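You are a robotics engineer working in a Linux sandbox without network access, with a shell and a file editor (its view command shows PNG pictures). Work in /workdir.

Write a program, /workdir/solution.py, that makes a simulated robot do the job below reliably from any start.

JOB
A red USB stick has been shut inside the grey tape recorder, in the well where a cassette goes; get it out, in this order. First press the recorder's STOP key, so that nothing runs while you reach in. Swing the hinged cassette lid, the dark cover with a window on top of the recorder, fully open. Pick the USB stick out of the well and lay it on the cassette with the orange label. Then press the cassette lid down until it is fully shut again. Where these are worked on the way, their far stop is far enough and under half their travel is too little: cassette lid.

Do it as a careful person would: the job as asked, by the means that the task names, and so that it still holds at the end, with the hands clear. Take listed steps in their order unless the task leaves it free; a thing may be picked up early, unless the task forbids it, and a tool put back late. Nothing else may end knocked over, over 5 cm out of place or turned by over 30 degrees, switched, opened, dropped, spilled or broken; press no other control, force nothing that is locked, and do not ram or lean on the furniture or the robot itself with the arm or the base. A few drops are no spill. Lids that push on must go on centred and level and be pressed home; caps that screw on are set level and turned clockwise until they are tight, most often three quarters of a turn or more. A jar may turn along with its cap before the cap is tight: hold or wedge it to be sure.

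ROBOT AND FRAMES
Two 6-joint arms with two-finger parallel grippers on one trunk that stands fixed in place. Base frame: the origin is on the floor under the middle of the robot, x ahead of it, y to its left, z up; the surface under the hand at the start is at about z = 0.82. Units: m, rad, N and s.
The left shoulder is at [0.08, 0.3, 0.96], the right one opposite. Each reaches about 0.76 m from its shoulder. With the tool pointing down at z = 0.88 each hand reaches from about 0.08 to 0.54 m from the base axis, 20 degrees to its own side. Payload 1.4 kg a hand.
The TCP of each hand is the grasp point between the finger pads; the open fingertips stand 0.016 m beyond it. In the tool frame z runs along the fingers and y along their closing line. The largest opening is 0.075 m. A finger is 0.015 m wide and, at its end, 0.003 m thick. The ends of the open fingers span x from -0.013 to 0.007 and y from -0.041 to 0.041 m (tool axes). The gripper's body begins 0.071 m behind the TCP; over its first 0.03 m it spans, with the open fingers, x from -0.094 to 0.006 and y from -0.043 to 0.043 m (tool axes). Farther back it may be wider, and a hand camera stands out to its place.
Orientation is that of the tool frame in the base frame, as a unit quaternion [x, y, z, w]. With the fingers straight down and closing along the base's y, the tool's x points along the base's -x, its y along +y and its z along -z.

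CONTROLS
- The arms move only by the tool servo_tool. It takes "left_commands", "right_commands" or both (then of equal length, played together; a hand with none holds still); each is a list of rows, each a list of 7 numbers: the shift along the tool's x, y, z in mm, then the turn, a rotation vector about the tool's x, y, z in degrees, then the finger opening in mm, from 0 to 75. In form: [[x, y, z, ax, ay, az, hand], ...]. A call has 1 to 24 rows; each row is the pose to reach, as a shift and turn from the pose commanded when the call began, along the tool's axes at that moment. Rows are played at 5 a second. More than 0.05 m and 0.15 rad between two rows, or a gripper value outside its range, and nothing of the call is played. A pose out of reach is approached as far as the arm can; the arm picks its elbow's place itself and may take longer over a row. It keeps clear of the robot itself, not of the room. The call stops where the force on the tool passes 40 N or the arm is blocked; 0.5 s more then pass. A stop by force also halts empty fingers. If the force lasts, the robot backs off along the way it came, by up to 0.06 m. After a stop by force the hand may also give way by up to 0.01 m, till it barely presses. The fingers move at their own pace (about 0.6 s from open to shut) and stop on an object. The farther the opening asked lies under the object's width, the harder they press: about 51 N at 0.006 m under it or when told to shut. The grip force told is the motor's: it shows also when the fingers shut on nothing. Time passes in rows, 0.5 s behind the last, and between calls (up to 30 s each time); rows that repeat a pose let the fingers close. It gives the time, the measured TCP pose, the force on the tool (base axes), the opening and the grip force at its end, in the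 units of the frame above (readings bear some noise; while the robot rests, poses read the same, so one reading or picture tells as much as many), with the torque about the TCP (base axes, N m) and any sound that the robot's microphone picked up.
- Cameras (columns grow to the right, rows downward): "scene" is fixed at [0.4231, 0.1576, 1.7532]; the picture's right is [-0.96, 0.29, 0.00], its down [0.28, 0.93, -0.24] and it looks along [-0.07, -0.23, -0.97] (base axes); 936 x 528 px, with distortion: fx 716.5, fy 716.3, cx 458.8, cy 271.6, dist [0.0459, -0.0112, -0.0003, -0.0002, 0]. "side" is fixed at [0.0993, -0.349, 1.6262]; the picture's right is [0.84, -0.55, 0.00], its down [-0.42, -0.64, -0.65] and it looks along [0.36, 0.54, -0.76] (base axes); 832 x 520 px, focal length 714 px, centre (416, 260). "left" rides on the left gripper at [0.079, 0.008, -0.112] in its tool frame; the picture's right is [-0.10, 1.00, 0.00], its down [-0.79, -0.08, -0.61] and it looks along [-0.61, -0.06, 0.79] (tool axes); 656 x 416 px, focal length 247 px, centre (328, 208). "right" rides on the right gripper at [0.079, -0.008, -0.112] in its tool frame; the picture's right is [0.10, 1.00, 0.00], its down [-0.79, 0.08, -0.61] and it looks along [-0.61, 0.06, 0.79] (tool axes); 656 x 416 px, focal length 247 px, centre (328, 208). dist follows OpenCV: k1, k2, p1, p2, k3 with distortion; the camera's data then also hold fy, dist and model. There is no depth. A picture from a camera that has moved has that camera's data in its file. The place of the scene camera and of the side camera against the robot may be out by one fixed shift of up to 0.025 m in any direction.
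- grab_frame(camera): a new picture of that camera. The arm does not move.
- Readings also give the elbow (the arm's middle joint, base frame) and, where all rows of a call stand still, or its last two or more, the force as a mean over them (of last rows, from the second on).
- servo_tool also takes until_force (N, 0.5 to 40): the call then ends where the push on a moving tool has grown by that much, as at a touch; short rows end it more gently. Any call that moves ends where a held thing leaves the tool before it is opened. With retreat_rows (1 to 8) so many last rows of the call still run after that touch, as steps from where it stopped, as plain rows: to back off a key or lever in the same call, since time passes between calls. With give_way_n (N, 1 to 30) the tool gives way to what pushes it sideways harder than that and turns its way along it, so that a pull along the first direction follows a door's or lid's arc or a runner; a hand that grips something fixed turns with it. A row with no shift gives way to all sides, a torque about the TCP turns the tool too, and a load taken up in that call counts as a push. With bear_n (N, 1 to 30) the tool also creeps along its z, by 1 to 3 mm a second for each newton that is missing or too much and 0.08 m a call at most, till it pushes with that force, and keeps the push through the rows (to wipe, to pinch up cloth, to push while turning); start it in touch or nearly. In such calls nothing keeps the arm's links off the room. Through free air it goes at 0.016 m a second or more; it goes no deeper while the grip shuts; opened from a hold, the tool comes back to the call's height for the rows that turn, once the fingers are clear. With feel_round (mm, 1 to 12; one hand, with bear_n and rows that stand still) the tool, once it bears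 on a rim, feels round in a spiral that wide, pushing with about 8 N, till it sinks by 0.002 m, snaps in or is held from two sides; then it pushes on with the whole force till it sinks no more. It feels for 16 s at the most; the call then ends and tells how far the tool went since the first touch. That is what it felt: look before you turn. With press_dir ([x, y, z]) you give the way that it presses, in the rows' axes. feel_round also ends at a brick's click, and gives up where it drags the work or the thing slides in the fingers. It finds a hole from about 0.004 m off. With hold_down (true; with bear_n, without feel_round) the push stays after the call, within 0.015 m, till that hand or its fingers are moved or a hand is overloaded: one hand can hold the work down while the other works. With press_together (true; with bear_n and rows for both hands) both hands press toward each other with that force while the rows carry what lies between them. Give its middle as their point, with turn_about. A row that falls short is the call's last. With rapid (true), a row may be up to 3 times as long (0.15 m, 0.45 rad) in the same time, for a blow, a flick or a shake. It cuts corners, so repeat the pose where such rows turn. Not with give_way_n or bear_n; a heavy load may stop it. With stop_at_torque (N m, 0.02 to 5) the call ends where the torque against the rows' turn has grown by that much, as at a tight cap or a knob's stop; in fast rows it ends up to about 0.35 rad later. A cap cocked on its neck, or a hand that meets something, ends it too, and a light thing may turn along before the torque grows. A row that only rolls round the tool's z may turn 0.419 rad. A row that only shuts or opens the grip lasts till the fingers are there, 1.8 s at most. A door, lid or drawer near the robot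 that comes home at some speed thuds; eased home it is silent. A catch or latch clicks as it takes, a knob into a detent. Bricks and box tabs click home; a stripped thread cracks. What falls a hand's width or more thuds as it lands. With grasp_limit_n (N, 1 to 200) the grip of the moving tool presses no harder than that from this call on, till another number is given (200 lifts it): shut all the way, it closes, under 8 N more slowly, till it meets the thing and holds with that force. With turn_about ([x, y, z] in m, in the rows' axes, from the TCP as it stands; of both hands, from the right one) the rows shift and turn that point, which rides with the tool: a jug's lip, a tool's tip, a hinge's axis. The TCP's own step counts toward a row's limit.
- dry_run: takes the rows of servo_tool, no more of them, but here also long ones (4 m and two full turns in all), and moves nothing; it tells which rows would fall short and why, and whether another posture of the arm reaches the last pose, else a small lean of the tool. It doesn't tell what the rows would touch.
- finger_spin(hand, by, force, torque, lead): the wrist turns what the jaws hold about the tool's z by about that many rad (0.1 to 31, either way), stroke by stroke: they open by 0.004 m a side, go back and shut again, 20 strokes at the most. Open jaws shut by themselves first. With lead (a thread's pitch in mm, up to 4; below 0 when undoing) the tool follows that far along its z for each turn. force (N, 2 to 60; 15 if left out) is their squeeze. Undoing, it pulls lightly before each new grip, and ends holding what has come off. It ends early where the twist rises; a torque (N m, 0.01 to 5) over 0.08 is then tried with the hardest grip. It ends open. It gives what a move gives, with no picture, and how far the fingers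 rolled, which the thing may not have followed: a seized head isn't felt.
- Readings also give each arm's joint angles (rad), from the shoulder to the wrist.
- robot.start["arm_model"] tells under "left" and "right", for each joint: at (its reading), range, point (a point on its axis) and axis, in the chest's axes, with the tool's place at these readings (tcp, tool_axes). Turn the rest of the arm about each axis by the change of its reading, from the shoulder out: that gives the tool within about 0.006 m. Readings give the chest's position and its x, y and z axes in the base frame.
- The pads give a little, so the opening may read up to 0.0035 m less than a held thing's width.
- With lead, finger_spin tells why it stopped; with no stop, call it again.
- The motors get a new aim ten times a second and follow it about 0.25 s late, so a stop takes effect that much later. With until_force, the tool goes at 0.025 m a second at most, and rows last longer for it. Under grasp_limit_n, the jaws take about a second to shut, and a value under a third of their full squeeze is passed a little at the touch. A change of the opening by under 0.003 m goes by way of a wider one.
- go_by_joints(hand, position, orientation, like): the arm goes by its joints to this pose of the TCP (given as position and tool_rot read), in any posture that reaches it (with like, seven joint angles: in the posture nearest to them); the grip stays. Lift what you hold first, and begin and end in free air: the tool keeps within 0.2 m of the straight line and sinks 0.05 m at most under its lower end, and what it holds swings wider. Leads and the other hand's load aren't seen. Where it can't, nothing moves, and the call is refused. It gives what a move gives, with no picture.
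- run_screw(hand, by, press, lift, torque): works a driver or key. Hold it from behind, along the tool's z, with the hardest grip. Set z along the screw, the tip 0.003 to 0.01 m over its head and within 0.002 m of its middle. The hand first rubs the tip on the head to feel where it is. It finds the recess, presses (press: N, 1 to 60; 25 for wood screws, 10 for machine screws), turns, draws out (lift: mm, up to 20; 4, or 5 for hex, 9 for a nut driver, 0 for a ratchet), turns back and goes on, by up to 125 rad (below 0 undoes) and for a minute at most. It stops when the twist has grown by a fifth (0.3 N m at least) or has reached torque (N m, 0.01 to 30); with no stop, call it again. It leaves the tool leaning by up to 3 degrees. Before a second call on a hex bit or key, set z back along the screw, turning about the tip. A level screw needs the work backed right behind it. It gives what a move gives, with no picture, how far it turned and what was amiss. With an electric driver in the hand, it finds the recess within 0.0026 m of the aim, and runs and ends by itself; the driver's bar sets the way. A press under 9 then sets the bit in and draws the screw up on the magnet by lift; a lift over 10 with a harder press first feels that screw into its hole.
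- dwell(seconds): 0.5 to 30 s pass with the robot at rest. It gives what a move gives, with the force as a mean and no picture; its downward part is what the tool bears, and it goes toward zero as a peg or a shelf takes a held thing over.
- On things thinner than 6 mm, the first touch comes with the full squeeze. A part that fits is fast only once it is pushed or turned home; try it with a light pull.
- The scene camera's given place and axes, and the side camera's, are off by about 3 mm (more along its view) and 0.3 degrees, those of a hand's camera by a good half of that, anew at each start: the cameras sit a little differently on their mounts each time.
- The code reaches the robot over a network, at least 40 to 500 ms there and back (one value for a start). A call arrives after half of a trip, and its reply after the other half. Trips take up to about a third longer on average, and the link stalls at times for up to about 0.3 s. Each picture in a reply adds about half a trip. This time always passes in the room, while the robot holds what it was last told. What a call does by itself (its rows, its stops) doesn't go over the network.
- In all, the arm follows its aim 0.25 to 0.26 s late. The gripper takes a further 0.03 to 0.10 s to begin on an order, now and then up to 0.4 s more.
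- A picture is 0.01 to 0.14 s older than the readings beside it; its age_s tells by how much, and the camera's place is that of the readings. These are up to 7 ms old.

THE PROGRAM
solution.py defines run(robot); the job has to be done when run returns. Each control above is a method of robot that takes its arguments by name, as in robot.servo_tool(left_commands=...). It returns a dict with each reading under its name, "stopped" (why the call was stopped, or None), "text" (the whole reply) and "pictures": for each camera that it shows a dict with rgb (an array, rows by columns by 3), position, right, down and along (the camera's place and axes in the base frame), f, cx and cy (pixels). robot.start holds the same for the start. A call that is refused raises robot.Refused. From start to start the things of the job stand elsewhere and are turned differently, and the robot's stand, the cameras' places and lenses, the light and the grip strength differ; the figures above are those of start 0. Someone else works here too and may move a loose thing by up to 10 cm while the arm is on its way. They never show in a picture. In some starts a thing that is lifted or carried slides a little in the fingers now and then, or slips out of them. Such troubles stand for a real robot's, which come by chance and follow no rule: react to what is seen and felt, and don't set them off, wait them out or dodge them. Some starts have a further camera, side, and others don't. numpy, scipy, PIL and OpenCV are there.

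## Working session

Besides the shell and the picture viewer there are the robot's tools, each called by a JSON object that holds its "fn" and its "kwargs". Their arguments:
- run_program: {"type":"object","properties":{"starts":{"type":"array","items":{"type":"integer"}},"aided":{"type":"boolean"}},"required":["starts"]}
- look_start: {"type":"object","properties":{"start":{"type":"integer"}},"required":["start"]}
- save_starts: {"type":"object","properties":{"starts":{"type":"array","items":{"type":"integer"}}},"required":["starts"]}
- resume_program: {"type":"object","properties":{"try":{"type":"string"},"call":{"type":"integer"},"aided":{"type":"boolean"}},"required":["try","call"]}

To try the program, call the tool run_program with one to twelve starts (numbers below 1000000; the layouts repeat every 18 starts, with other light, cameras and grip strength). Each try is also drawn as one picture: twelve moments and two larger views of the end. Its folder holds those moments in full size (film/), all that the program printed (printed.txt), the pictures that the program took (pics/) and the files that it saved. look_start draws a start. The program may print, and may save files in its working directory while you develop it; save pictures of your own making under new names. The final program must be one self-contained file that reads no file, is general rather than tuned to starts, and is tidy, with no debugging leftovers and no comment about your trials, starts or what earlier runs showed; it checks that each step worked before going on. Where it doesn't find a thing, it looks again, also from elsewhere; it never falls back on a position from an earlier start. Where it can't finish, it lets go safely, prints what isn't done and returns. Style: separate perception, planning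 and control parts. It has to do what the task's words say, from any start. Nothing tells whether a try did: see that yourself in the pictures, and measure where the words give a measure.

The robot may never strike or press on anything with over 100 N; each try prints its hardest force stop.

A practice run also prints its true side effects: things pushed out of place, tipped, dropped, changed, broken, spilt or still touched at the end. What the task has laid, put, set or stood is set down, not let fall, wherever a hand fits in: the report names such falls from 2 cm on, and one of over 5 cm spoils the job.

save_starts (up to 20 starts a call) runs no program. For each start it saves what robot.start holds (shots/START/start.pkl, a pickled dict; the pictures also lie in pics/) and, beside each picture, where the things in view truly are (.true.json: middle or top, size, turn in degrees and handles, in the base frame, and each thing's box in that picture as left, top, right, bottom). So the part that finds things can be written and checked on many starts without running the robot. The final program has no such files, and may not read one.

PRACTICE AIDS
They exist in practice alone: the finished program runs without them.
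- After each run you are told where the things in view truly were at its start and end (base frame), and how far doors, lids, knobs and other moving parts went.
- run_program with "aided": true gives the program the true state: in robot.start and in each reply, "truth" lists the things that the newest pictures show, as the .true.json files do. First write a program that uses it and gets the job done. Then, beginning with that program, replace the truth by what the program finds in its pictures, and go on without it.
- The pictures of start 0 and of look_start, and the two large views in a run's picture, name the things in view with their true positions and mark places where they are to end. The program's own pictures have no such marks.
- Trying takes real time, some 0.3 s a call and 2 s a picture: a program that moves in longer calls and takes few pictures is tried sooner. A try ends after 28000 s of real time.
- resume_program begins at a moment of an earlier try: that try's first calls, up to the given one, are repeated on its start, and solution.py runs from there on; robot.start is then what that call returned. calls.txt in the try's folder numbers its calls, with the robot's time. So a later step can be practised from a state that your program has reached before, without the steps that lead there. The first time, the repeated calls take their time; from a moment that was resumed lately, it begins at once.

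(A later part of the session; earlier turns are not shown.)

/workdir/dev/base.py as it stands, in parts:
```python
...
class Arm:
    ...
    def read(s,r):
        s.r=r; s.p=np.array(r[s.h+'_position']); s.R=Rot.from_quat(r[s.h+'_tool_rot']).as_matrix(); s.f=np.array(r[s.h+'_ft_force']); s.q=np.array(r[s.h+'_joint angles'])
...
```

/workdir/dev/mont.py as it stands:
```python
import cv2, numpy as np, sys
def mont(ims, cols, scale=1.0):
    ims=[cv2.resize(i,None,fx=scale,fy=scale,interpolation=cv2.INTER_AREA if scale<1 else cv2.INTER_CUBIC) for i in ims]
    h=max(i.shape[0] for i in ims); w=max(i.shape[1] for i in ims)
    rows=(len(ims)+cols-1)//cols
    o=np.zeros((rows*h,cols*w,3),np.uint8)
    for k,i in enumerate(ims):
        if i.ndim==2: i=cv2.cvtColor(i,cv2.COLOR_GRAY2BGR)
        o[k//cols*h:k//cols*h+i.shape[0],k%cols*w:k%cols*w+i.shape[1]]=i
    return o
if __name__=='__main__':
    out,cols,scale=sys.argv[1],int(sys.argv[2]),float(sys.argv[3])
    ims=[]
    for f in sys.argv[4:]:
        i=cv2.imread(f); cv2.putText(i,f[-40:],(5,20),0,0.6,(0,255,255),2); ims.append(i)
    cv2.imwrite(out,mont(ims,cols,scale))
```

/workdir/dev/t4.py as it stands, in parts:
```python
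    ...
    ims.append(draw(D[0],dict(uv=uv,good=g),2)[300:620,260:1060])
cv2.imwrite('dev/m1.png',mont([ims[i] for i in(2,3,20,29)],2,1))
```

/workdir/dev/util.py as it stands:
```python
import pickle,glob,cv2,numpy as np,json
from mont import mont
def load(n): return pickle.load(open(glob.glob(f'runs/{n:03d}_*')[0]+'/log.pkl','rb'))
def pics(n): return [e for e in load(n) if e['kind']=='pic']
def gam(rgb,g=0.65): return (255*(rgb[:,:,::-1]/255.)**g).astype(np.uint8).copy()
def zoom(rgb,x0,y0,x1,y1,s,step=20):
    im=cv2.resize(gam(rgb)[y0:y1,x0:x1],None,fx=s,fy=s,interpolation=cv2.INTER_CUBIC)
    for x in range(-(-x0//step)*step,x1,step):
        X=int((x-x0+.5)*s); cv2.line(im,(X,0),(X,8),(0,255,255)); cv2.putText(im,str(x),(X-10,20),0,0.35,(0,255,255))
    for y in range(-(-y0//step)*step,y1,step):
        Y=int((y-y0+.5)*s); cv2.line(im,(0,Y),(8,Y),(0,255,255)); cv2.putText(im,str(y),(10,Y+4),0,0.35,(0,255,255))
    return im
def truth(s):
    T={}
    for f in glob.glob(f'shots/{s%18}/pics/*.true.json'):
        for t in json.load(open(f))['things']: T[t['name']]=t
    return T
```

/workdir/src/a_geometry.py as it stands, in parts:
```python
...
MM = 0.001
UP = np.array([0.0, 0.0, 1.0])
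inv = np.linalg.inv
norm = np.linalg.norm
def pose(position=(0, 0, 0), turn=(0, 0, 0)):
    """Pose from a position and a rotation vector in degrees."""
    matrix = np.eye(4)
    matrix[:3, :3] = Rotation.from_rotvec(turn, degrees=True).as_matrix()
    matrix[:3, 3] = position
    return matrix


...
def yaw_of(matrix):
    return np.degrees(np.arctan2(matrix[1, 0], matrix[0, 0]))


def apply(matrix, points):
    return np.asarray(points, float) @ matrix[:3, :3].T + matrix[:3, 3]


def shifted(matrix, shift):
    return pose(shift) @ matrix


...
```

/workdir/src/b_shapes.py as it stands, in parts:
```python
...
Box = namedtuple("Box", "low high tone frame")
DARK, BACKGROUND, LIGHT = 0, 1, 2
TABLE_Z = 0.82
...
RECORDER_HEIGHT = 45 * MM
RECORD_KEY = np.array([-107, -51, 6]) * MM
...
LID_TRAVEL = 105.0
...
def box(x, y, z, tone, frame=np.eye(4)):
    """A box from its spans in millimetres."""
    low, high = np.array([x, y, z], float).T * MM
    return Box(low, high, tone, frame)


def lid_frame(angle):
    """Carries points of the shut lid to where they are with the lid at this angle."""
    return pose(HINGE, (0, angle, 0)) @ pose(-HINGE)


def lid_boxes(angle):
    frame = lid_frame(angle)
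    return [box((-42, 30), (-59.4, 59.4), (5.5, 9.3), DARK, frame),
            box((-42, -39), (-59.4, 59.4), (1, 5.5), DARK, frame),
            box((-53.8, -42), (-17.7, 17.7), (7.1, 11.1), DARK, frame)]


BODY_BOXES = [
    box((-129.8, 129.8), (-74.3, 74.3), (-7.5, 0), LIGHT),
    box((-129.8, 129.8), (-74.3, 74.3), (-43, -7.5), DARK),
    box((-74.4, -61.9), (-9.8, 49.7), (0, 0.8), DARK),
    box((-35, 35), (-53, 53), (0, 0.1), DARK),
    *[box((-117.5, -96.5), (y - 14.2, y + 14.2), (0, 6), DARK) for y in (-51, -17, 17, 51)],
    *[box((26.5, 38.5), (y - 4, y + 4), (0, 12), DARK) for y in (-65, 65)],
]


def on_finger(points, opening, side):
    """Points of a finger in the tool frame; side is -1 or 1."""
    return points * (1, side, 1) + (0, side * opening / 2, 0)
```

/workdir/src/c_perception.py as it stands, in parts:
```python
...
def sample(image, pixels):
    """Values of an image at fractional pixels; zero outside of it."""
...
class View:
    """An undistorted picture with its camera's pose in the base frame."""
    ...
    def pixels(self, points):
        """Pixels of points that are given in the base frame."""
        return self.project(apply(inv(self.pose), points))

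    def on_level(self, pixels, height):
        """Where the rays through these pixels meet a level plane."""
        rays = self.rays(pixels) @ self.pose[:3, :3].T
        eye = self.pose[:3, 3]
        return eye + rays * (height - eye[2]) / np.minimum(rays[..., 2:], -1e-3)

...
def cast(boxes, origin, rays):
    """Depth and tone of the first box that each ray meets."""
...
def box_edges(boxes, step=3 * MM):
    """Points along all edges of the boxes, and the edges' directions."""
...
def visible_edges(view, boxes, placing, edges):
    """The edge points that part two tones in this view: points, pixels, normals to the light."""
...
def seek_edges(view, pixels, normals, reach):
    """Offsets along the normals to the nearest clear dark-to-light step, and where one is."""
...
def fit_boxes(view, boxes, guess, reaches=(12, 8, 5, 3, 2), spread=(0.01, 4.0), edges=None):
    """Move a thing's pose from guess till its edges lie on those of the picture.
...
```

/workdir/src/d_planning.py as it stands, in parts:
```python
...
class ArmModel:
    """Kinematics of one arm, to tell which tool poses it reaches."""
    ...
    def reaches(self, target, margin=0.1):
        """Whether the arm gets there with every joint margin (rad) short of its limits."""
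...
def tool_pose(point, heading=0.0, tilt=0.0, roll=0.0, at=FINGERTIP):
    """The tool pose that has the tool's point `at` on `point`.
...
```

{"fn": "run_program", "kwargs": {"starts": [0], "aided": true}}

```text
start 0: the program ran to its end; ended at 40 s after 42 calls; force stops 0; side effects: none; picture: runs/004_start0/film.png
truly, at the start (base frame, m): tape stop key middle [0.443, 0.063, 0.868], slid to -0.0 (shut 0.0, open 0.002); cassette lid middle [0.541, 0.08, 0.873], turned to -0.0 degrees (shut 0.0, open 105.0); usb stick middle [0.541, 0.085, 0.862], turned -89.0 degrees; orange cassette middle [0.444, -0.076, 0.825], turned 79.0 degrees; tape play key middle [0.443, 0.131, 0.868], slid to -0.0 (shut 0.0, open 0.002); crumpled lyric sheet middle [0.59, 0.255, 0.841], turned -90.0 degrees; tape rewind key middle [0.443, 0.097, 0.868], slid to -0.0 (shut 0.0, open 0.002); green-tipped rechargeable cell middle [0.604, -0.342, 0.827], turned -82.0 degrees; green-tipped rechargeable cell middle [0.613, -0.382, 0.827], turned -102.0 degrees; headphone plug middle [0.6, -0.468, 0.826], turned -90.0 degrees; tape recorder middle [0.55, 0.08, 0.849], turned -90.0 degrees; tape record key middle [0.443, 0.029, 0.868], slid to -0.0 (shut 0.0, open 0.002); tape volume knob middle [0.482, 0.028, 0.871], turned to 135.0 degrees (shut 0.0, open 270.0); yellow lead plug middle [0.618, -0.12, 0.826], turned -90.0 degrees; guitar pick middle [0.678, -0.416, 0.821], turned -60.0 degrees; metronome start key middle [0.71, -0.279, 0.847], slid to -0.0 (shut 0.0, open 0.002)
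truly, at the end (base frame, m): tape stop key middle [0.472, 0.056, 0.868], slid to -0.0 (shut 0.0, open 0.002); cassette lid middle [0.59, 0.075, 0.911], turned to 62.0 degrees (shut 0.0, open 105.0); usb stick middle [0.569, 0.079, 0.862], turned -88.0 degrees; orange cassette middle [0.444, -0.076, 0.825], turned 79.0 degrees; tape rewind key middle [0.471, 0.09, 0.868], slid to -0.0 (shut 0.0, open 0.002); tape play key middle [0.471, 0.124, 0.868], slid to -0.0 (shut 0.0, open 0.002); tape volume knob middle [0.511, 0.022, 0.871], turned to 135.0 degrees (shut 0.0, open 270.0); tape record key middle [0.472, 0.022, 0.868], slid to -0.0 (shut 0.0, open 0.002); tape recorder middle [0.578, 0.075, 0.849], turned -89.0 degrees; red lead plug middle [0.608, -0.04, 0.826], turned -90.0 degrees; green-tipped rechargeable cell middle [0.604, -0.342, 0.827], turned -82.0 degrees; crumpled lyric sheet middle [0.59, 0.255, 0.841], turned -90.0 degrees; green-tipped rechargeable cell middle [0.613, -0.382, 0.827], turned -102.0 degrees; yellow lead plug middle [0.618, -0.12, 0.826], turned -90.0 degrees; headphone plug middle [0.6, -0.468, 0.826], turned -90.0 degrees; guitar pick middle [0.678, -0.416, 0.821], turned -60.0 degrees
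truly, parts that move: tape stop key slides from 0 (shut) to 2 (open) mm: -0 at the start, -0 to -0 on the way, -0 at the end; cassette lid turns from 0 (shut) to 105 (open) degrees: -0 at the start, -0 to 74.4 on the way, 62 at the end; tape play key slides from 0 (shut) to 2 (open) mm: -0 at the start, -0 to -0 on the way, -0 at the end; tape rewind key slides from 0 (shut) to 2 (open) mm: -0 at the start, -0 to -0 on the way, -0 at the end; tape record key slides from 0 (shut) to 2 (open) mm: -0 at the start, -0 to -0 on the way, -0 at the end; tape volume knob turns from 0 (shut) to 270 (open) degrees: 135 at the start, 135 to 135 on the way, 135 at the end; metronome start key slides from 0 (shut) to 2 (open) mm: -0 at the start, -0 to -0 on the way, -0 at the end
f [-0.1 -0.2  1.7] op 52.0 0.0  
l 14.2 [492.8  79.4 883.3] lag [ 0.1 -2.8  7.3] f [-1.5  0.5  2.5] op 52.0 0.1  
PIC 4 left -0.0 ('usb stick', None, [0.541, 0.085, 0.862], -89.0, 0)
fix 0.69 353 [-1.6  0.6 -1.5] [-0.5  1.1 -0.5]
l 15.6 [493.4  81.  882.9] lag [ 0.7 -1.9  7.4] f [0.1 0.3 1.9] op 52.0 0.0  
l 16.5 [493.   80.9 882. ] lag [ 0.7 -1.2  6.9] f [-0.4  0.   1.7] op 52.0 0.0  
l 18.6 [492.9  80.1 882.1] lag [ 0.6 -2.   7. ] f [ 1.2 -0.4  3.1] op 35.8 16.1  
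PIC 5 left 0.0 ('usb stick', None, [0.541, 0.085, 0.862], -89.0, 0)
l 20.3 [493.8  80.6 891.9] lag [ 0.1  0.6 -5.1] f [-7.1  4.1 -3.8] op 35.8 15.6  
l 21.4 [496.   80.1 905.8] lag [-1.1  0.1 -5.2] f [-3.4  2.4 -2.9] op 35.8 16.1  
PIC 6 left 16.5 ('usb stick', None, [0.541, 0.085, 0.862], -89.0, 0)
l 22.9 [500.7  80.6 917.6] lag [-2.2  0.6 -6.7] f [-2.9  2.3 -3.7] op 35.8 16.5  
l 24.1 [509.1  80.9 931.6] lag [-1.8  0.9 -4.7] f [-4.5  2.9 -4.4] op 35.8 15.3  
l 25.2 [516.2  81.6 939.8] lag [-4.7  1.6 -7. ] f [-7.1  4.1 -4.9] op 35.8 15.6  
PIC 7 left 43.6 ('usb stick', None, [0.541, 0.085, 0.862], -89.0, 0)
l 26.7 [525.   81.8 947.7] lag [-7.4  1.8 -7.6] f [-8.5  5.2 -4.7] op 35.8 16.1  
l 27.8 [535.3  80.8 955.3] lag [-9.8  0.8 -6.1] f [ 0.8  0.  -1.3] op 35.8 16.0  
l 28.9 [546.2  81.9 959.5] lag [-12.5   1.9  -5.8] f [-8.6  4.7 -1.9] op 35.8 16.2  
PIC 8 left 68.1 ('usb stick', None, [0.541, 0.085, 0.862], -89.0, 0)
l 30.4 [553.8  80.7 961.6] lag [-19.    0.7  -5. ] f [-8.3  5.  -0.6] op 35.8 16.2  
l 31.5 [565.9  78.8 962.7] lag [-21.1  -1.2  -2.7] f [-5.1  1.7  0.6] op 35.8 16.5  
l 32.7 [581.8  77.4 961.9] lag [-19.   -2.6   0.2] f [-13.6   4.   -1.3] op 35.8 16.6  
PIC 9 left 73.9 ('usb stick', None, [0.569, 0.079, 0.862], -88.0, 0)
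l 34.2 [597.5  78.8 968.7] lag [-3.3 -1.2  7. ] f [-2.9  1.1  0. ] op 51.8 0.1  
PIC 10 left 74.1 ('usb stick', None, [0.569, 0.079, 0.862], -88.0, 0)
l 35.8 [544.8  80.3 980.8] lag [ 0.8  0.3 -3. ] f [ 5.4 -2.6  1.4] op 51.8 0.0  
PIC 11 left 62.0 ('usb stick', None, [0.569, 0.079, 0.862], -88.0, 0)
PIC 12 side 62.0 ('usb stick', None, [0.569, 0.079, 0.862], -88.0, 0)
l 38.1 [459.9  80.9 956.3] lag [ 3.5  0.9 -4.4] f [ 6.6 -4.8  1.3] op 51.8 0.0  
PIC 13 left 62.0 ('usb stick', None, [0.569, 0.079, 0.862], -88.0, 0)
fix 0.26 163 [-1.6  0.6 -1.5] [-0.5  1.1 -0.5]
l 39.6 [491.2  78.4 935.3] lag [-2.6 -1.6 -4.6] f [ 9.4 -6.   2.1] op 51.8 0.1  
PIC 14 left 62.0 ('usb stick', None, [0.569, 0.079, 0.862], -88.0, 0)
fix 0.34 169 [-1.6  0.6 -1.5] [-0.5  1.1 -0.5]
```

```bash
cd /workdir; head -20 runs/004_start0/printed.txt | cut -c1-120; cat > dev/showc.py <<'E'
import sys
from util import *
P=pics(int(sys.argv[1])); cols,scale=int(sys.argv[2]),float(sys.argv[3]); ims=[]
for i in map(int,sys.argv[4:]):
    im=gam(P[i]['c']['rgb'],.55)
    if P[i]['cam'] in('left','right'): im=im[50:290,168:488][::-1,::-1].copy()
    else:
        b=P[i]['truth']['cassette lid']['box']; im=cv2.getRectSubPix(im,(320,240),((b[0]+b[2])/2,(b[1]+b[3])/2))
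    cv2.putText(im,str(i),(5,20),0,0.6,(0,255,255),1); ims.append(im)
cv2.imwrite('dev/m1.png',mont(ims,cols,scale))
E
python3 dev/showc.py 4 3 1.6 5 7 8 9 12 14
```

```text
l 3.3 [344.6  81.3 950.4] lag [-3.2  1.3 -0.6] f [-4.   3.9 -1.7] op 75.0 0.1  
PIC 0 left -0.0 ('usb stick', None, [0.541, 0.085, 0.862], -89.0, 0)
l 5.4 [448.   79.  943.6] lag [ 0.2 -1.   2.6] f [-1.8 -0.2 -1.1] op 75.0 0.1  
PIC 1 left -0.0 ('usb stick', None, [0.541, 0.085, 0.862], -89.0, 0)
mount [ 0.7  2.3 -2.1] [ 0.4  0.  -0.2]
PIC 2 left -0.0 ('usb stick', None, [0.541, 0.085, 0.862], -89.0, 0)
fix 0.84 529 [ 0.1 -1.2 -0.3] [-0.2  1.3 -0.1]
l 7.6 [492.3  78.2 903.7] lag [-0.5 -1.8 -3.9] f [ 3.  -3.1  0.8] op 52.0 0.1  
PIC 3 left -0.0 ('usb stick', None, [0.541, 0.085, 0.862], -89.0, 0)
fix 0.73 357 [-1.6 -0.3 -1.9] [-0.4  1.5 -0.4]
l 8.9 [492.   79.1 901.1] lag [-0.8 -2.6 -1.2] f [ 1.7 -1.5  0.4] op 52.0 0.1  
l 9.9 [492.4  79.9 899.6] lag [-1.  -2.5  0.1] f [ 2.7 -1.7  0.4] op 52.0 0.1  
l 10.8 [492.8  81.1 897.7] lag [-0.9 -1.4 -0.2] f [ 2.1 -1.   2. ] op 52.0 0.0  
l 12.1 [494.2  79.5 892.3] lag [ 0.5 -2.1  6.6] f [ 0.6 -0.3  1.9] op 52.0 0.1  
l 13.3 [492.6  79.7 885. ] lag [ 0.  -2.3  7. ] f [-0.1 -0.2  1.7] op 52.0 0.0  
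l 14.2 [492.8  79.4 883.3] lag [ 0.1 -2.8  7.3] f [-1.5  0.5  2.5] op 52.0 0.1  
PIC 4 left -0.0 ('usb stick', None, [0.541, 0.085, 0.862], -89.0, 0)
fix 0.69 353 [-1.6  0.6 -1.5] [-0.5  1.1 -0.5]
l 15.6 [493.4  81.  882.9] lag [ 0.7 -1.9  7.4] f [0.1 0.3 1.9] op 52.0 0.0  
l 16.5 [493.   80.9 882. ] lag [ 0.7 -1.2  6.9] f [-0.4  0.   1.7] op 52.0 0.0  Traceback (most recent call last):
  File "/workdir/dev/showc.py", line 8, in <module>
    b=P[i]['truth']['cassette lid']['box']; im=cv2.getRectSubPix(im,(320,240),((b[0]+b[2])/2,(b[1]+b[3])/2))
      ~~~~~~~~~~~~~~~~~~~~~~~~~~~~~^^^^^^^
KeyError: 'box'
```

View /workdir/dev/m1.png

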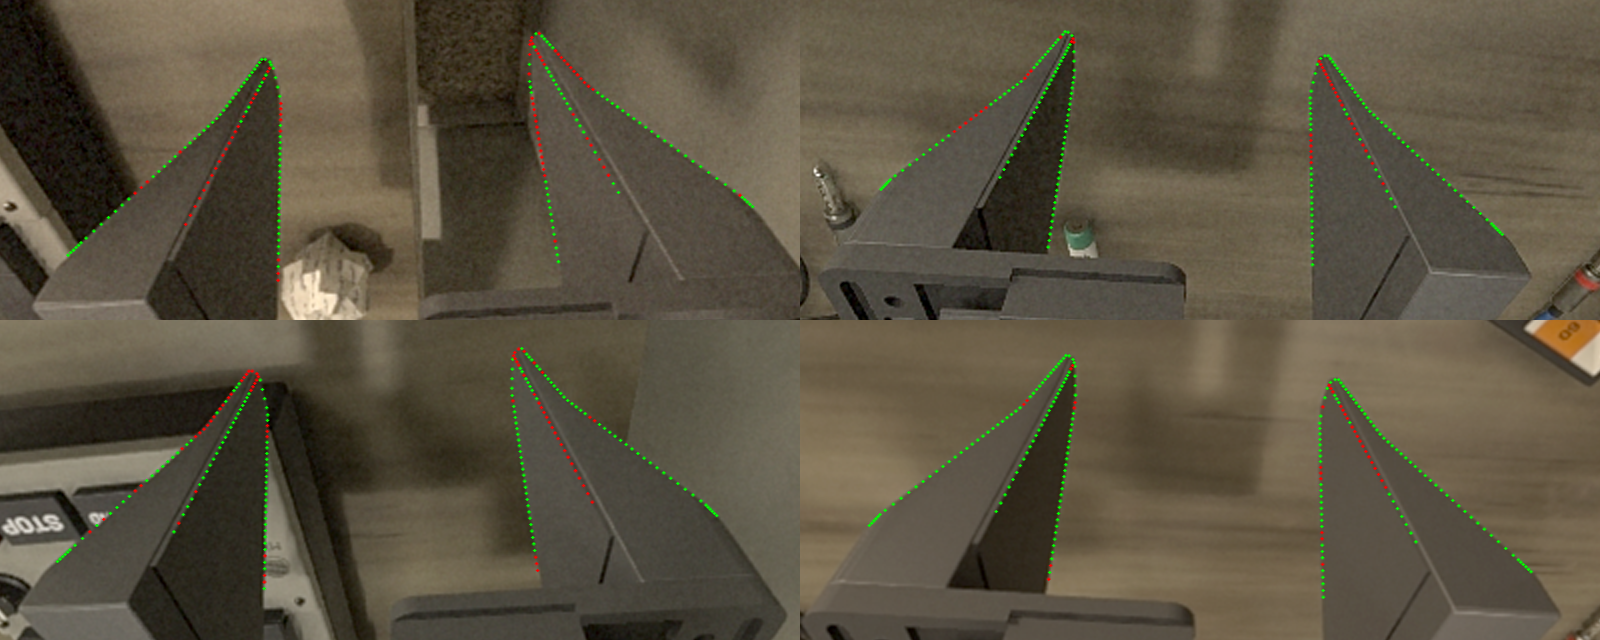

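```bash
cd /workdir; rm dev/m1.png; python3 dev/showc.py 4 3 1.6 5 7 8 9 10 14
```

```text
(no output)
```

View /workdir/dev/m1.png

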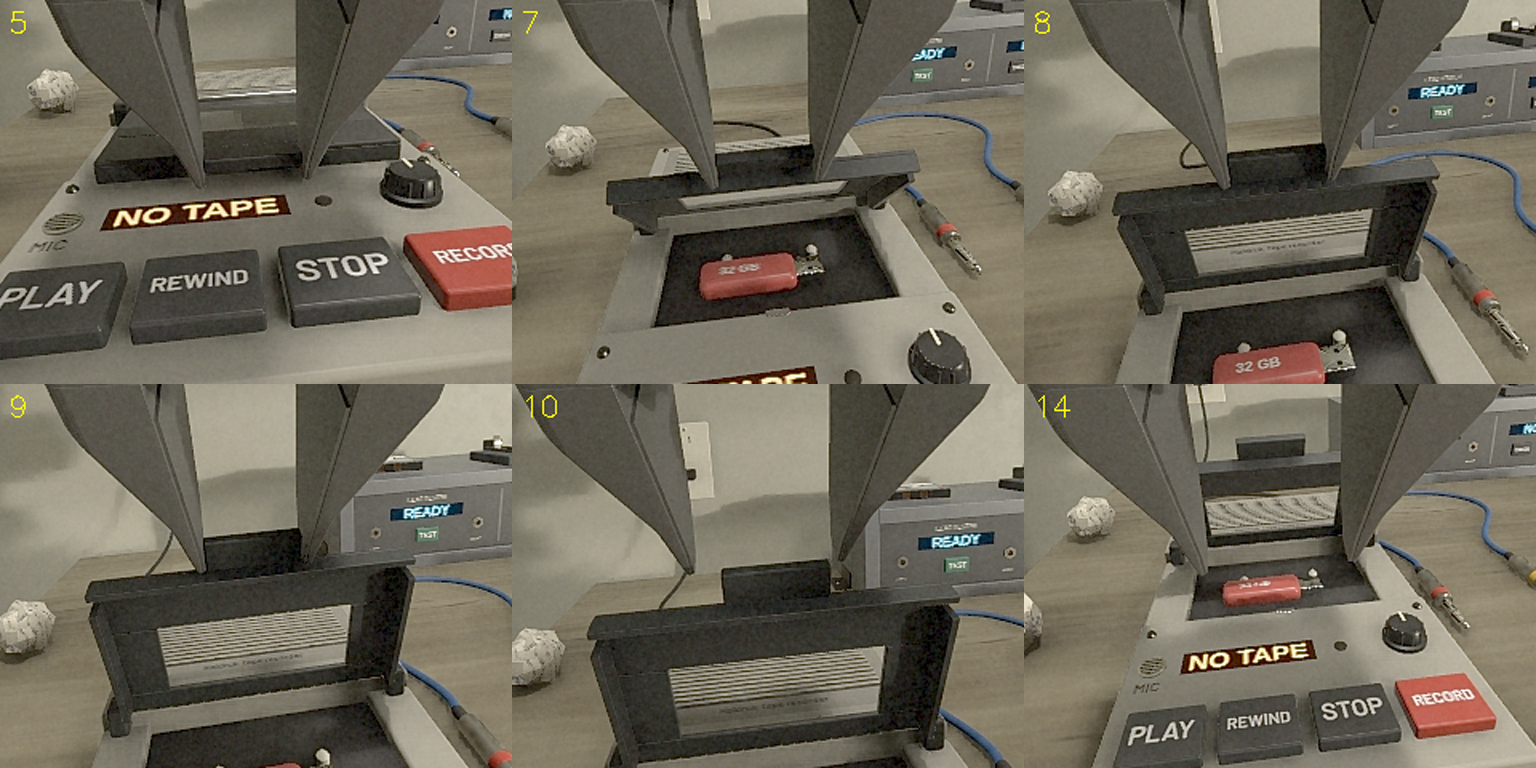

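```bash
cd /workdir; cat > dev/lib.py <<'E'
import glob
exec(''.join(open(f).read() for f in sorted(glob.glob('/workdir/src/[a-z]_*.py'))))
from util import *
np.set_printoptions(precision=1,suppress=True,linewidth=200)
def start(s): return pickle.load(open(f'/workdir/shots/{s}/start.pkl','rb'))
E
cat > dev/t6.py <<'E'
from lib import *
A=ArmModel(start(0),'left')
for p in [(.541,.085,.858),(.541,.185,.858),(.56,.085,.858),(.541,.085,.90),(.541,.185,.90),(.50,.085,.93)]:
    print(p,'min lean per tilt',[next((l for l in range(0,40,2) if A.reaches(pose(p,(0,-l,0))@tool_pose((0,0,0),-90,t),.04)),None) for t in (0,10,20,30,40,50)])
for p in [(.566,-.106,.831),(.48,-.206,.831),(.431,-.192,.831),(.508,-.075,.831),(.3,-.158,.831),(.55,-.2,.831),(.5,-.28,.831),(.64,-.15,.831)]:
    print(p,'min tilt per heading',[[next((t for t in range(0,70,2) if A.reaches(tool_pose(np.add(p,(0,0,dz)),h,t),.04)),None) for h in (-30,-45,-60,-90)] for dz in(0,.04)])
for p in [(.62,.08,.96),(.62,.08,.935),(.6,.08,.93)]:
    print(p,next(t for t in range(0,70,2) if A.reaches(tool_pose(p,0,t),.04)))
E
python3 dev/t6.py
```

```text
(0.541, 0.085, 0.858) min lean per tilt [10, 4, 0, 0, 0, 0]
(0.541, 0.185, 0.858) min lean per tilt [0, 0, 0, 0, 0, 0]
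(0.56, 0.085, 0.858) min lean per tilt [14, 8, 4, 0, 0, 0]
(0.541, 0.085, 0.9) min lean per tilt [14, 8, 4, 0, 0, 0]
(0.541, 0.185, 0.9) min lean per tilt [4, 2, 0, 0, 0, 0]
(0.5, 0.085, 0.93) min lean per tilt [10, 4, 0, 0, 0, 0]
(0.566, -0.106, 0.831) min tilt per heading [[40, 40, 42, 58], [42, 42, 44, 60]]
(0.48, -0.206, 0.831) min tilt per heading [[44, 42, 42, 50], [46, 44, 44, 54]]
(0.431, -0.192, 0.831) min tilt per heading [[34, 32, 32, 38], [36, 34, 34, 40]]
(0.508, -0.075, 0.831) min tilt per heading [[26, 26, 26, 34], [28, 28, 28, 38]]
(0.3, -0.158, 0.831) min tilt per heading [[10, 10, 10, 10], [14, 14, 14, 14]]
(0.55, -0.2, 0.831) min tilt per heading [[54, 52, 52, None], [54, 54, 54, None]]
(0.5, -0.28, 0.831) min tilt per heading [[64, 60, 60, None], [66, 62, 60, None]]
(0.64, -0.15, 0.831) min tilt per heading [[62, 62, 66, None], [62, 62, 68, None]]
(0.62, 0.08, 0.96) 40
(0.62, 0.08, 0.935) 38
(0.6, 0.08, 0.93) 34
```

```bash
cd /workdir; cat > dev/t7.py <<'E'
from lib import *
ims=[]
for s,cam in [(5,'right'),(17,'right'),(14,'right'),(15,'right'),(5,'scene'),(7,'scene'),(13,'scene'),(10,'side')]:
    d=start(s); v=View(d['pictures'][cam]); t=truth(s)['orange cassette']; c=pose(t['centre'][:2]+[.8295],(0,0,t['yaw']))
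    g=np.mgrid[55:-55:-.4,-75:75:.4]; P=np.stack([g[1],g[0],0*g[0]],-1)*MM
    im=sample(v.rgb,v.pixels(apply(c,P))); ims.append(gam(im))
cv2.imwrite('dev/m1.png',mont(ims,4,1))
E
python3 dev/t7.py
```

```text
(no output)
```

View /workdir/dev/m1.png

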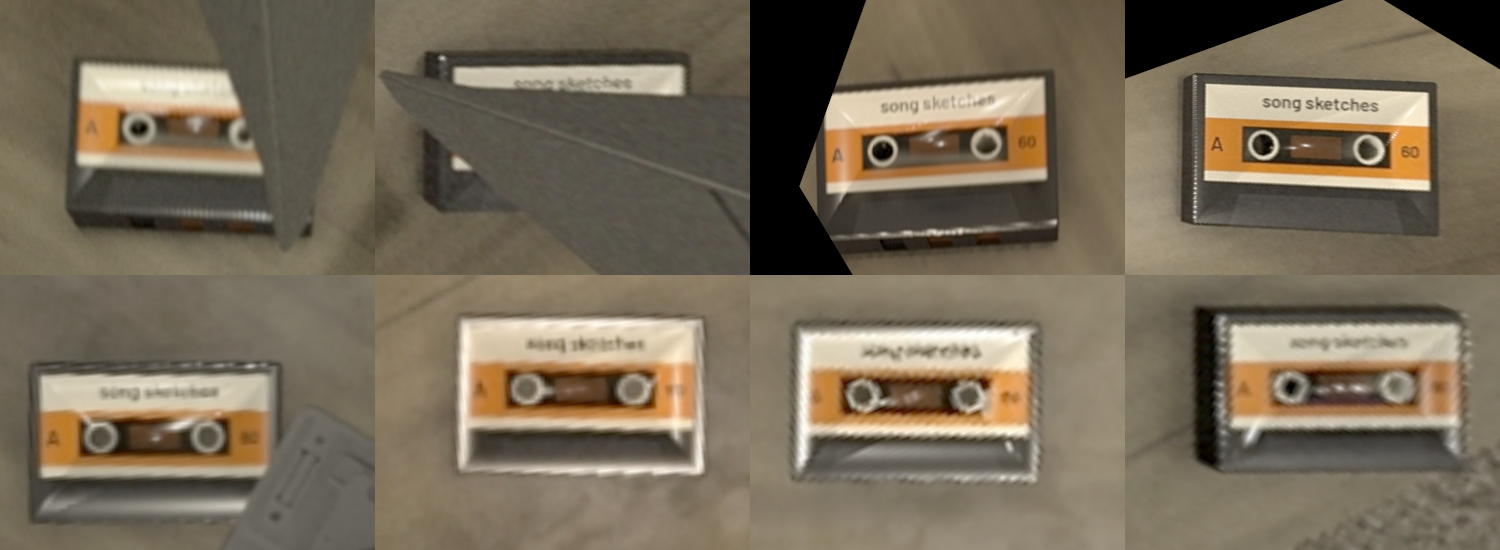

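```bash
cd /workdir; python3 - <<'E'
s=open('src/b_shapes.py').read()
a=s.index('def lid_boxes'); b=s.index('def on_finger')
s=s[:a]+'''def lid_boxes(angle):
    spans = [((-53.8, -42), (-17.7, 17.7), (7.1, 11.1)),
             ((-42, -39), (-59.4, 59.4), (1, 5.5)),
             ((-42, -15.5), (-59.4, 59.4), (5.5, 9.3)),
             ((21, 30), (-59.4, 59.4), (5.5, 9.3)),
             *[((-15.5, 21), (y - 9.7, y + 9.7), (5.5, 9.3)) for y in (-49.7, 49.7)],
             *[((-33, 30), (y - 1.4, y + 1.4), (-1, 5.5)) for y in (-58, 58)]]
    return [box(*span, DARK, lid_frame(angle)) for span in spans]


BODY_BOXES = [
    box((-129.8, 129.8), (-74.3, 74.3), (-43, -7.3), DARK),
    box((-74.4, -61.9), (-9.8, 49.7), (0, 0.8), DARK),
    *[box((x - 47.4, x + 47.4), (-74.3, 74.3), (-7.3, 0), LIGHT) for x in (-82.4, 82.4)],
    *[box((-35, 35), (y - 10, y + 10), (-7.3, -1.5), LIGHT) for y in (-64.3, 64.3)],
    *[box((-117.5, -96.5), (y - 14.2, y + 14.2), (0, 6), DARK) for y in (-51, -17, 17, 51)],
    *[box((26.5, 38.5), (y - 4, y + 4), (0, 12), DARK) for y in (-65, 65)],
]
KNOB_BOX = box((-78, -58), (-62, -42), (0, 13), DARK)

# The cassette's frame lies in the middle of its top, with x along its length.
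CASSETTE_HEIGHT = 9.5 * MM
BAND_CENTRE = np.array([0, 2.2, 0]) * MM
CASSETTE_BOXES = [
    box((-50, 50), (-32, 32), (-9.5, 0), DARK),
    box((-46.5, 46.5), (-13, 27.3), (0, 0.02), LIGHT),
    box((-46.5, 46.5), (-8.9, 13.4), (0, 0.04), ORANGE),
    box((-30, 30), (-4, 10), (0, 0.06), DARK),
]

# The stick's frame lies under the middle of its red body, with x along its length.
STICK_BODY = box((-22, 22), (-8.5, 8.5), (0.5, 8.5), DARK)
STICK_HALF_LENGTH = 29 * MM


def corners_of(part):
    shares = np.mgrid[:2, :2, :2].reshape(3, -1).T
    return apply(part.frame, part.low + shares * (part.high - part.low))


def placed(boxes, frame):
    return [part._replace(frame=frame @ part.frame) for part in boxes]


'''+s[b:]
s=s.replace('DARK, BACKGROUND, LIGHT = 0, 1, 2','DARK, BACKGROUND, ORANGE, LIGHT = 0.0, 0.5, 0.6, 1.0')
open('src/b_shapes.py','w').write(s)
s=open('src/c_perception.py').read()
s+='''def colour_masks(view):
    """Masks of the red and of the orange pixels."""
    red, green, blue = np.moveaxis(np.log(view.colour + 4), -1, 0)
    warm, yellow = red - green, green - blue
    usable = (view.free > 0) & (view.colour[:, :, 0] > 35)
    return (usable & (warm > 0.55) & (yellow < 0.55 * warm),
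            usable & (warm > 0.3) & (yellow > 0.9 * warm) & (warm + yellow > 1.05))


def blobs(view, mask, height, areas, gap=5):
    """Outlines of the mask's patches, laid on a level plane, whose area lies within areas."""
    closed = cv2.morphologyEx(mask.astype(np.uint8), cv2.MORPH_CLOSE, np.ones((gap, gap), np.uint8))
    for contour in cv2.findContours(closed, cv2.RETR_EXTERNAL, cv2.CHAIN_APPROX_SIMPLE)[0]:
        outline = view.on_level(cv2.convexHull(contour)[:, 0], height)
        if areas[0] < cv2.contourArea(outline[:, :2].astype(np.float32)) < areas[1]:
            yield outline


def outline_shape(outline):
    """Middle, direction of the long axis (degrees) and length and width of a level outline."""
    m = cv2.moments(cv2.convexHull((outline[:, :2] / MM).astype(np.float32)))
    spreads, axes = np.linalg.eigh(np.array([[m["mu20"], m["mu11"]], [m["mu11"], m["mu02"]]]))
    middle = np.array([m["m10"] / m["m00"] * MM, m["m01"] / m["m00"] * MM, outline[0, 2]])
    size = np.sqrt(12 * np.abs(spreads[::-1]) / m["m00"]) * MM
    return middle, np.degrees(np.arctan2(axes[1, 1], axes[0, 1])), size


def best_guesses(view, boxes, guesses, count):
    """Those guesses of a thing's pose where the picture is most like the tones of its top."""
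    half = np.max([part.high for part in boxes], 0) * 1.1
    grid = np.mgrid[-1:1:56j, -1:1:34j, 0:1].reshape(3, -1).T * half
    depth, tones = cast(boxes, 10 * UP, grid / 10 - UP)
    grid[:, 2] = np.where(np.isfinite(depth), 10 - depth, 0)
    light = np.log(view.grey + 4)

    def likeness(guess):
        pixels = view.pixels(apply(guess, grid))
        shown = sample(view.free, pixels) > 0.99
        if shown.mean() < 0.25:
            return -1.0
        a, b = (x[shown] - x[shown].mean() for x in (sample(light, pixels), tones))
        return a @ b / (norm(a) * norm(b) + 1e-9) * shown.mean() ** 0.25

    return sorted(guesses, key=likeness, reverse=True)[:count]


def best_fit(fits, least_share, least_count):
    fits = [fit for fit in fits if fit.share >= least_share and fit.count >= least_count]
    return max(fits, key=lambda fit: fit.share * fit.count, default=None)


def levelled(view, seen, height):
    """The level pose at this height that looks like the pose seen."""
    middle, back, front = view.on_level(
        view.pixels(apply(seen, [(0, 0, 0), (-0.05, 0, 0), (0.05, 0, 0)])), height)
    return pose(middle, (0, 0, np.degrees(np.arctan2(*(front - back)[1::-1]))))


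def fit_recorder(view, guess, lid_angle):
    return fit_boxes(view, BODY_BOXES + lid_boxes(lid_angle), guess, edges=box_edges(BODY_BOXES))


def find_recorder(view, lid_angle, expected=None):
    """The recorder's fit: near the expected pose, or else around any patch like its red key."""
    fits = [] if expected is None else [fit_recorder(view, expected, lid_angle)]
    if not best_fit(fits, 0.62, 120):
        height = TABLE_Z + RECORDER_HEIGHT + RECORD_KEY[2]
        guesses = [pose(outline_shape(key)[0], (0, 0, yaw)) @ pose(-RECORD_KEY)
                   for key in blobs(view, colour_masks(view)[0], height, (1.5e-4, 16e-4))
                   for yaw in range(0, 360, 3)]
        fits += [fit_recorder(view, guess, lid_angle)
                 for guess in best_guesses(view, BODY_BOXES + lid_boxes(lid_angle), guesses, 3)]
    return best_fit(fits, 0.45, 80)


def find_cassette(view):
    """The fit of the cassette with the orange label."""
    orange = colour_masks(view)[1]
    guesses = []
    for band in blobs(view, orange, TABLE_Z + CASSETTE_HEIGHT, (1.5e-4, 40e-4)):
        middle = outline_shape(band)[0]
        guesses += [pose(middle, (0, 0, yaw)) @ pose((along, 0, 0) - BAND_CENTRE)
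                    for yaw in range(0, 360, 6) for along in np.linspace(-38, 38, 9) * MM]
    band = np.array([(x, y, 0) for x in (-43, -34, 34, 43) for y in range(-6, 12, 3)]) * MM
    fits = []
    for guess in best_guesses(view, CASSETTE_BOXES, guesses, 4):
        fit = fit_boxes(view, CASSETTE_BOXES, guess, (8, 5, 3, 2, 2))
        pixels = view.pixels(apply(fit.pose, band))
        if sample(orange.astype(np.float32), pixels).sum() > 0.4 * sample(view.free, pixels).sum():
            fits.append(fit)
    return best_fit(fits, 0.4, 50)


def measure_lid(view, recorder):
    """The lid's angle in degrees, or None where its edges aren't seen."""
    placing = inv(view.pose) @ recorder

    def support(angle, reach):
        lid = lid_boxes(angle)
        _, pixels, normals = visible_edges(view, BODY_BOXES + lid, placing, box_edges(lid, 4 * MM))
        offsets, found = seek_edges(view, pixels, normals, 2 * reach)
        return (found / (1 + (offsets / reach) ** 2)).sum() / (len(pixels) + 20)

    rough = max(np.arange(0, LID_TRAVEL + 1, 2.5), key=lambda angle: support(angle, 2))
    angles = np.unique(np.clip(rough + np.arange(-3, 3.1, 0.5), 0, LID_TRAVEL))
    shares = [support(angle, 1) for angle in angles]
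    return float(angles[np.argmax(shares)]) if max(shares) > 0.25 else None


def find_sticks(view, supports):
    """Poses of the red things of the stick's size that lie on the table or on these boxes."""
    eye, half = view.pose[:3, 3], STICK_BODY.high[2] / 2
    sticks = []
    for patch in blobs(view, colour_masks(view)[0], TABLE_Z, (2e-4, 80e-4)):
        pixels = view.pixels(patch)
        ray = outline_shape(patch)[0] - eye
        met = cast(supports, eye - half * UP, ray[None])[0][0]
        floor = max(TABLE_Z, eye[2] - half + min(met, 2) * ray[2])
        middle, yaw, size = outline_shape(view.on_level(pixels, floor + half))
        stick = pose(middle - half * UP, (0, 0, yaw))
        for _ in range(4):
            drawn = view.pixels(apply(stick, corners_of(STICK_BODY)))
            drawn_middle, drawn_yaw, drawn_size = outline_shape(view.on_level(drawn, floor + half))
            turn = (yaw - drawn_yaw + 90) % 180 - 90
            stick = shifted(stick, middle - drawn_middle) @ pose(turn=(0, 0, turn))
        if np.all(np.abs(size / drawn_size - 1) < (0.22, 0.35)):
            sticks.append(stick)
    return sticks


'''
open('src/c_perception.py','w').write(s)
E
cat > dev/t8.py <<'E'
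from lib import *
import time,sys
def err(a,c,yaw,m=360): return np.r_[(a[:2,3]-c[:2])*1000,(yaw_of(a)-yaw+m/2)%m-m/2].round().astype(int).tolist()
for s in map(int,sys.argv[1:]):
    d=start(s); T=truth(s); out=[s]; t0=time.time()
    for cam in ('scene','side'):
        if cam not in d['pictures']: continue
        v=View(d['pictures'][cam]); f=find_recorder(v,0); g=find_cassette(v)
        rec=f and levelled(v,f.pose,.865)
        out+=['|',f and (err(rec,T['tape recorder']['centre'],0),int(f.share*100),f.count), g and (err(levelled(v,g.pose,.8295),T['orange cassette']['centre'],T['orange cassette']['yaw']),int(g.share*100),g.count)]
        if f: out+=[[err(inv(rec)@k,[-.009,.0115],91,180) for k in find_sticks(v,placed(BODY_BOXES,rec))]]
    print(*out,round(time.time()-t0,1))
E
python3 dev/t8.py {0..17}
```

```text
0 | ([5, -13, 0], 94, 458) ([5, -14, 0], 80, 408) [] | ([13, -2, 0], 93, 688) ([11, -3, 0], 78, 423) [] 0.9
1 | ([4, 9, 0], 79, 410) ([3, 9, -1], 77, 420) [[3, 3, 3]] | ([-1, 11, 0], 82, 590) ([-2, 11, 0], 73, 391) [[-1, 2, 0]] 0.9
2 | ([-8, -3, 0], 84, 638) ([-8, -5, 1], 77, 415) [] | ([-15, -6, 0], 96, 420) ([-15, -7, 0], 60, 313) [[1, 0, -1]] 0.9
3 | ([7, 14, 0], 88, 667) ([4, 9, 0], 67, 325) [] | ([-1, 8, -1], 50, 257) ([-2, 8, 0], 76, 411) [[1, 2, 2]] 0.8
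4 | ([12, -5, 0], 89, 450) ([10, -6, 0], 72, 391) [[3, 0, 1]] | ([12, -12, -1], 75, 453) ([13, -12, 0], 80, 436) [[0, 1, 1]] 0.9
5 | ([-16, 7, 0], 91, 659) ([-17, 4, 0], 70, 348) [[1, 1, 0]] | ([-23, -3, 0], 86, 463) ([-22, -6, 0], 74, 341) [[1, 0, 2]] 0.9
6 | ([-8, -13, 0], 97, 487) ([-8, -14, 0], 65, 229) [[3, 0, 0]] | ([-4, -10, 0], 92, 512) ([-6, -11, 0], 80, 433) [[0, 1, 0]] 0.9
7 | ([-2, 10, 0], 96, 653) ([-4, 8, -1], 47, 239) [[2, 1, 1]] | ([-3, 13, 0], 82, 570) ([-4, 12, 0], 84, 455) [[-1, 2, -1]] 1.0
8 | ([-9, -7, 0], 86, 661) ([-9, -9, 0], 42, 227) [[2, 2, 1]] | ([-17, -7, 0], 81, 602) ([-15, -8, 0], 85, 459) [[3, 1, -1]] 1.0
9 | ([9, -10, 0], 90, 659) ([8, -13, 0], 73, 317) [[2, 2, 1]] | ([7, -9, 0], 85, 601) ([6, -8, 0], 82, 399) [[0, 3, 0]] 1.0
10 | ([6, -3, 0], 77, 479) ([5, -5, 0], 79, 426) [] | ([0, -14, -1], 70, 348) ([1, -16, 0], 77, 374) [[1, 0, 2]] 1.0
11 | ([3, 11, 0], 76, 471) ([1, 9, -1], 59, 321) [[2, 1, 1]] | ([0, 22, 0], 91, 581) ([-3, 22, -1], 87, 473) [[-1, 2, 0]] 1.0
12 | ([8, 0, 0], 91, 693) ([7, -1, 0], 72, 386) [] | ([6, -10, -1], 70, 373) ([8, -10, 0], 76, 382) [[1, 1, 1]] 1.0
13 | ([-3, -9, 0], 92, 730) ([-5, -10, 0], 71, 224) [] | ([-13, 0, 0], 81, 583) ([-15, -3, 0], 80, 429) [[-1, 2, 0]] 0.9
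14 | ([-14, -2, 0], 89, 552) ([-16, -3, 0], 75, 407) [[2, 1, 1]] | ([-18, -8, 0], 97, 425) ([-21, -10, -1], 77, 413) [[1, 0, 0]] 0.9
15 | ([-2, -11, 0], 96, 489) ([-4, -14, -1], 74, 402) [[3, 0, 0]] | ([-10, -6, 0], 84, 503) ([-9, -8, 0], 82, 443) [[2, 1, -1]] 0.9
16 | ([15, 2, 0], 82, 388) ([15, -2, 0], 77, 414) [[2, 2, 3]] | ([8, 10, 0], 82, 588) ([9, 9, 0], 81, 439) [[1, 3, -1]] 0.9
17 | ([-12, -3, 0], 87, 530) ([-13, -4, -1], 83, 448) [[2, 0, 0]] | ([-17, 1, 0], 86, 640) ([-17, -2, 0], 74, 401) [[161, -363, -67], [0, 2, -1]] 0.9
```

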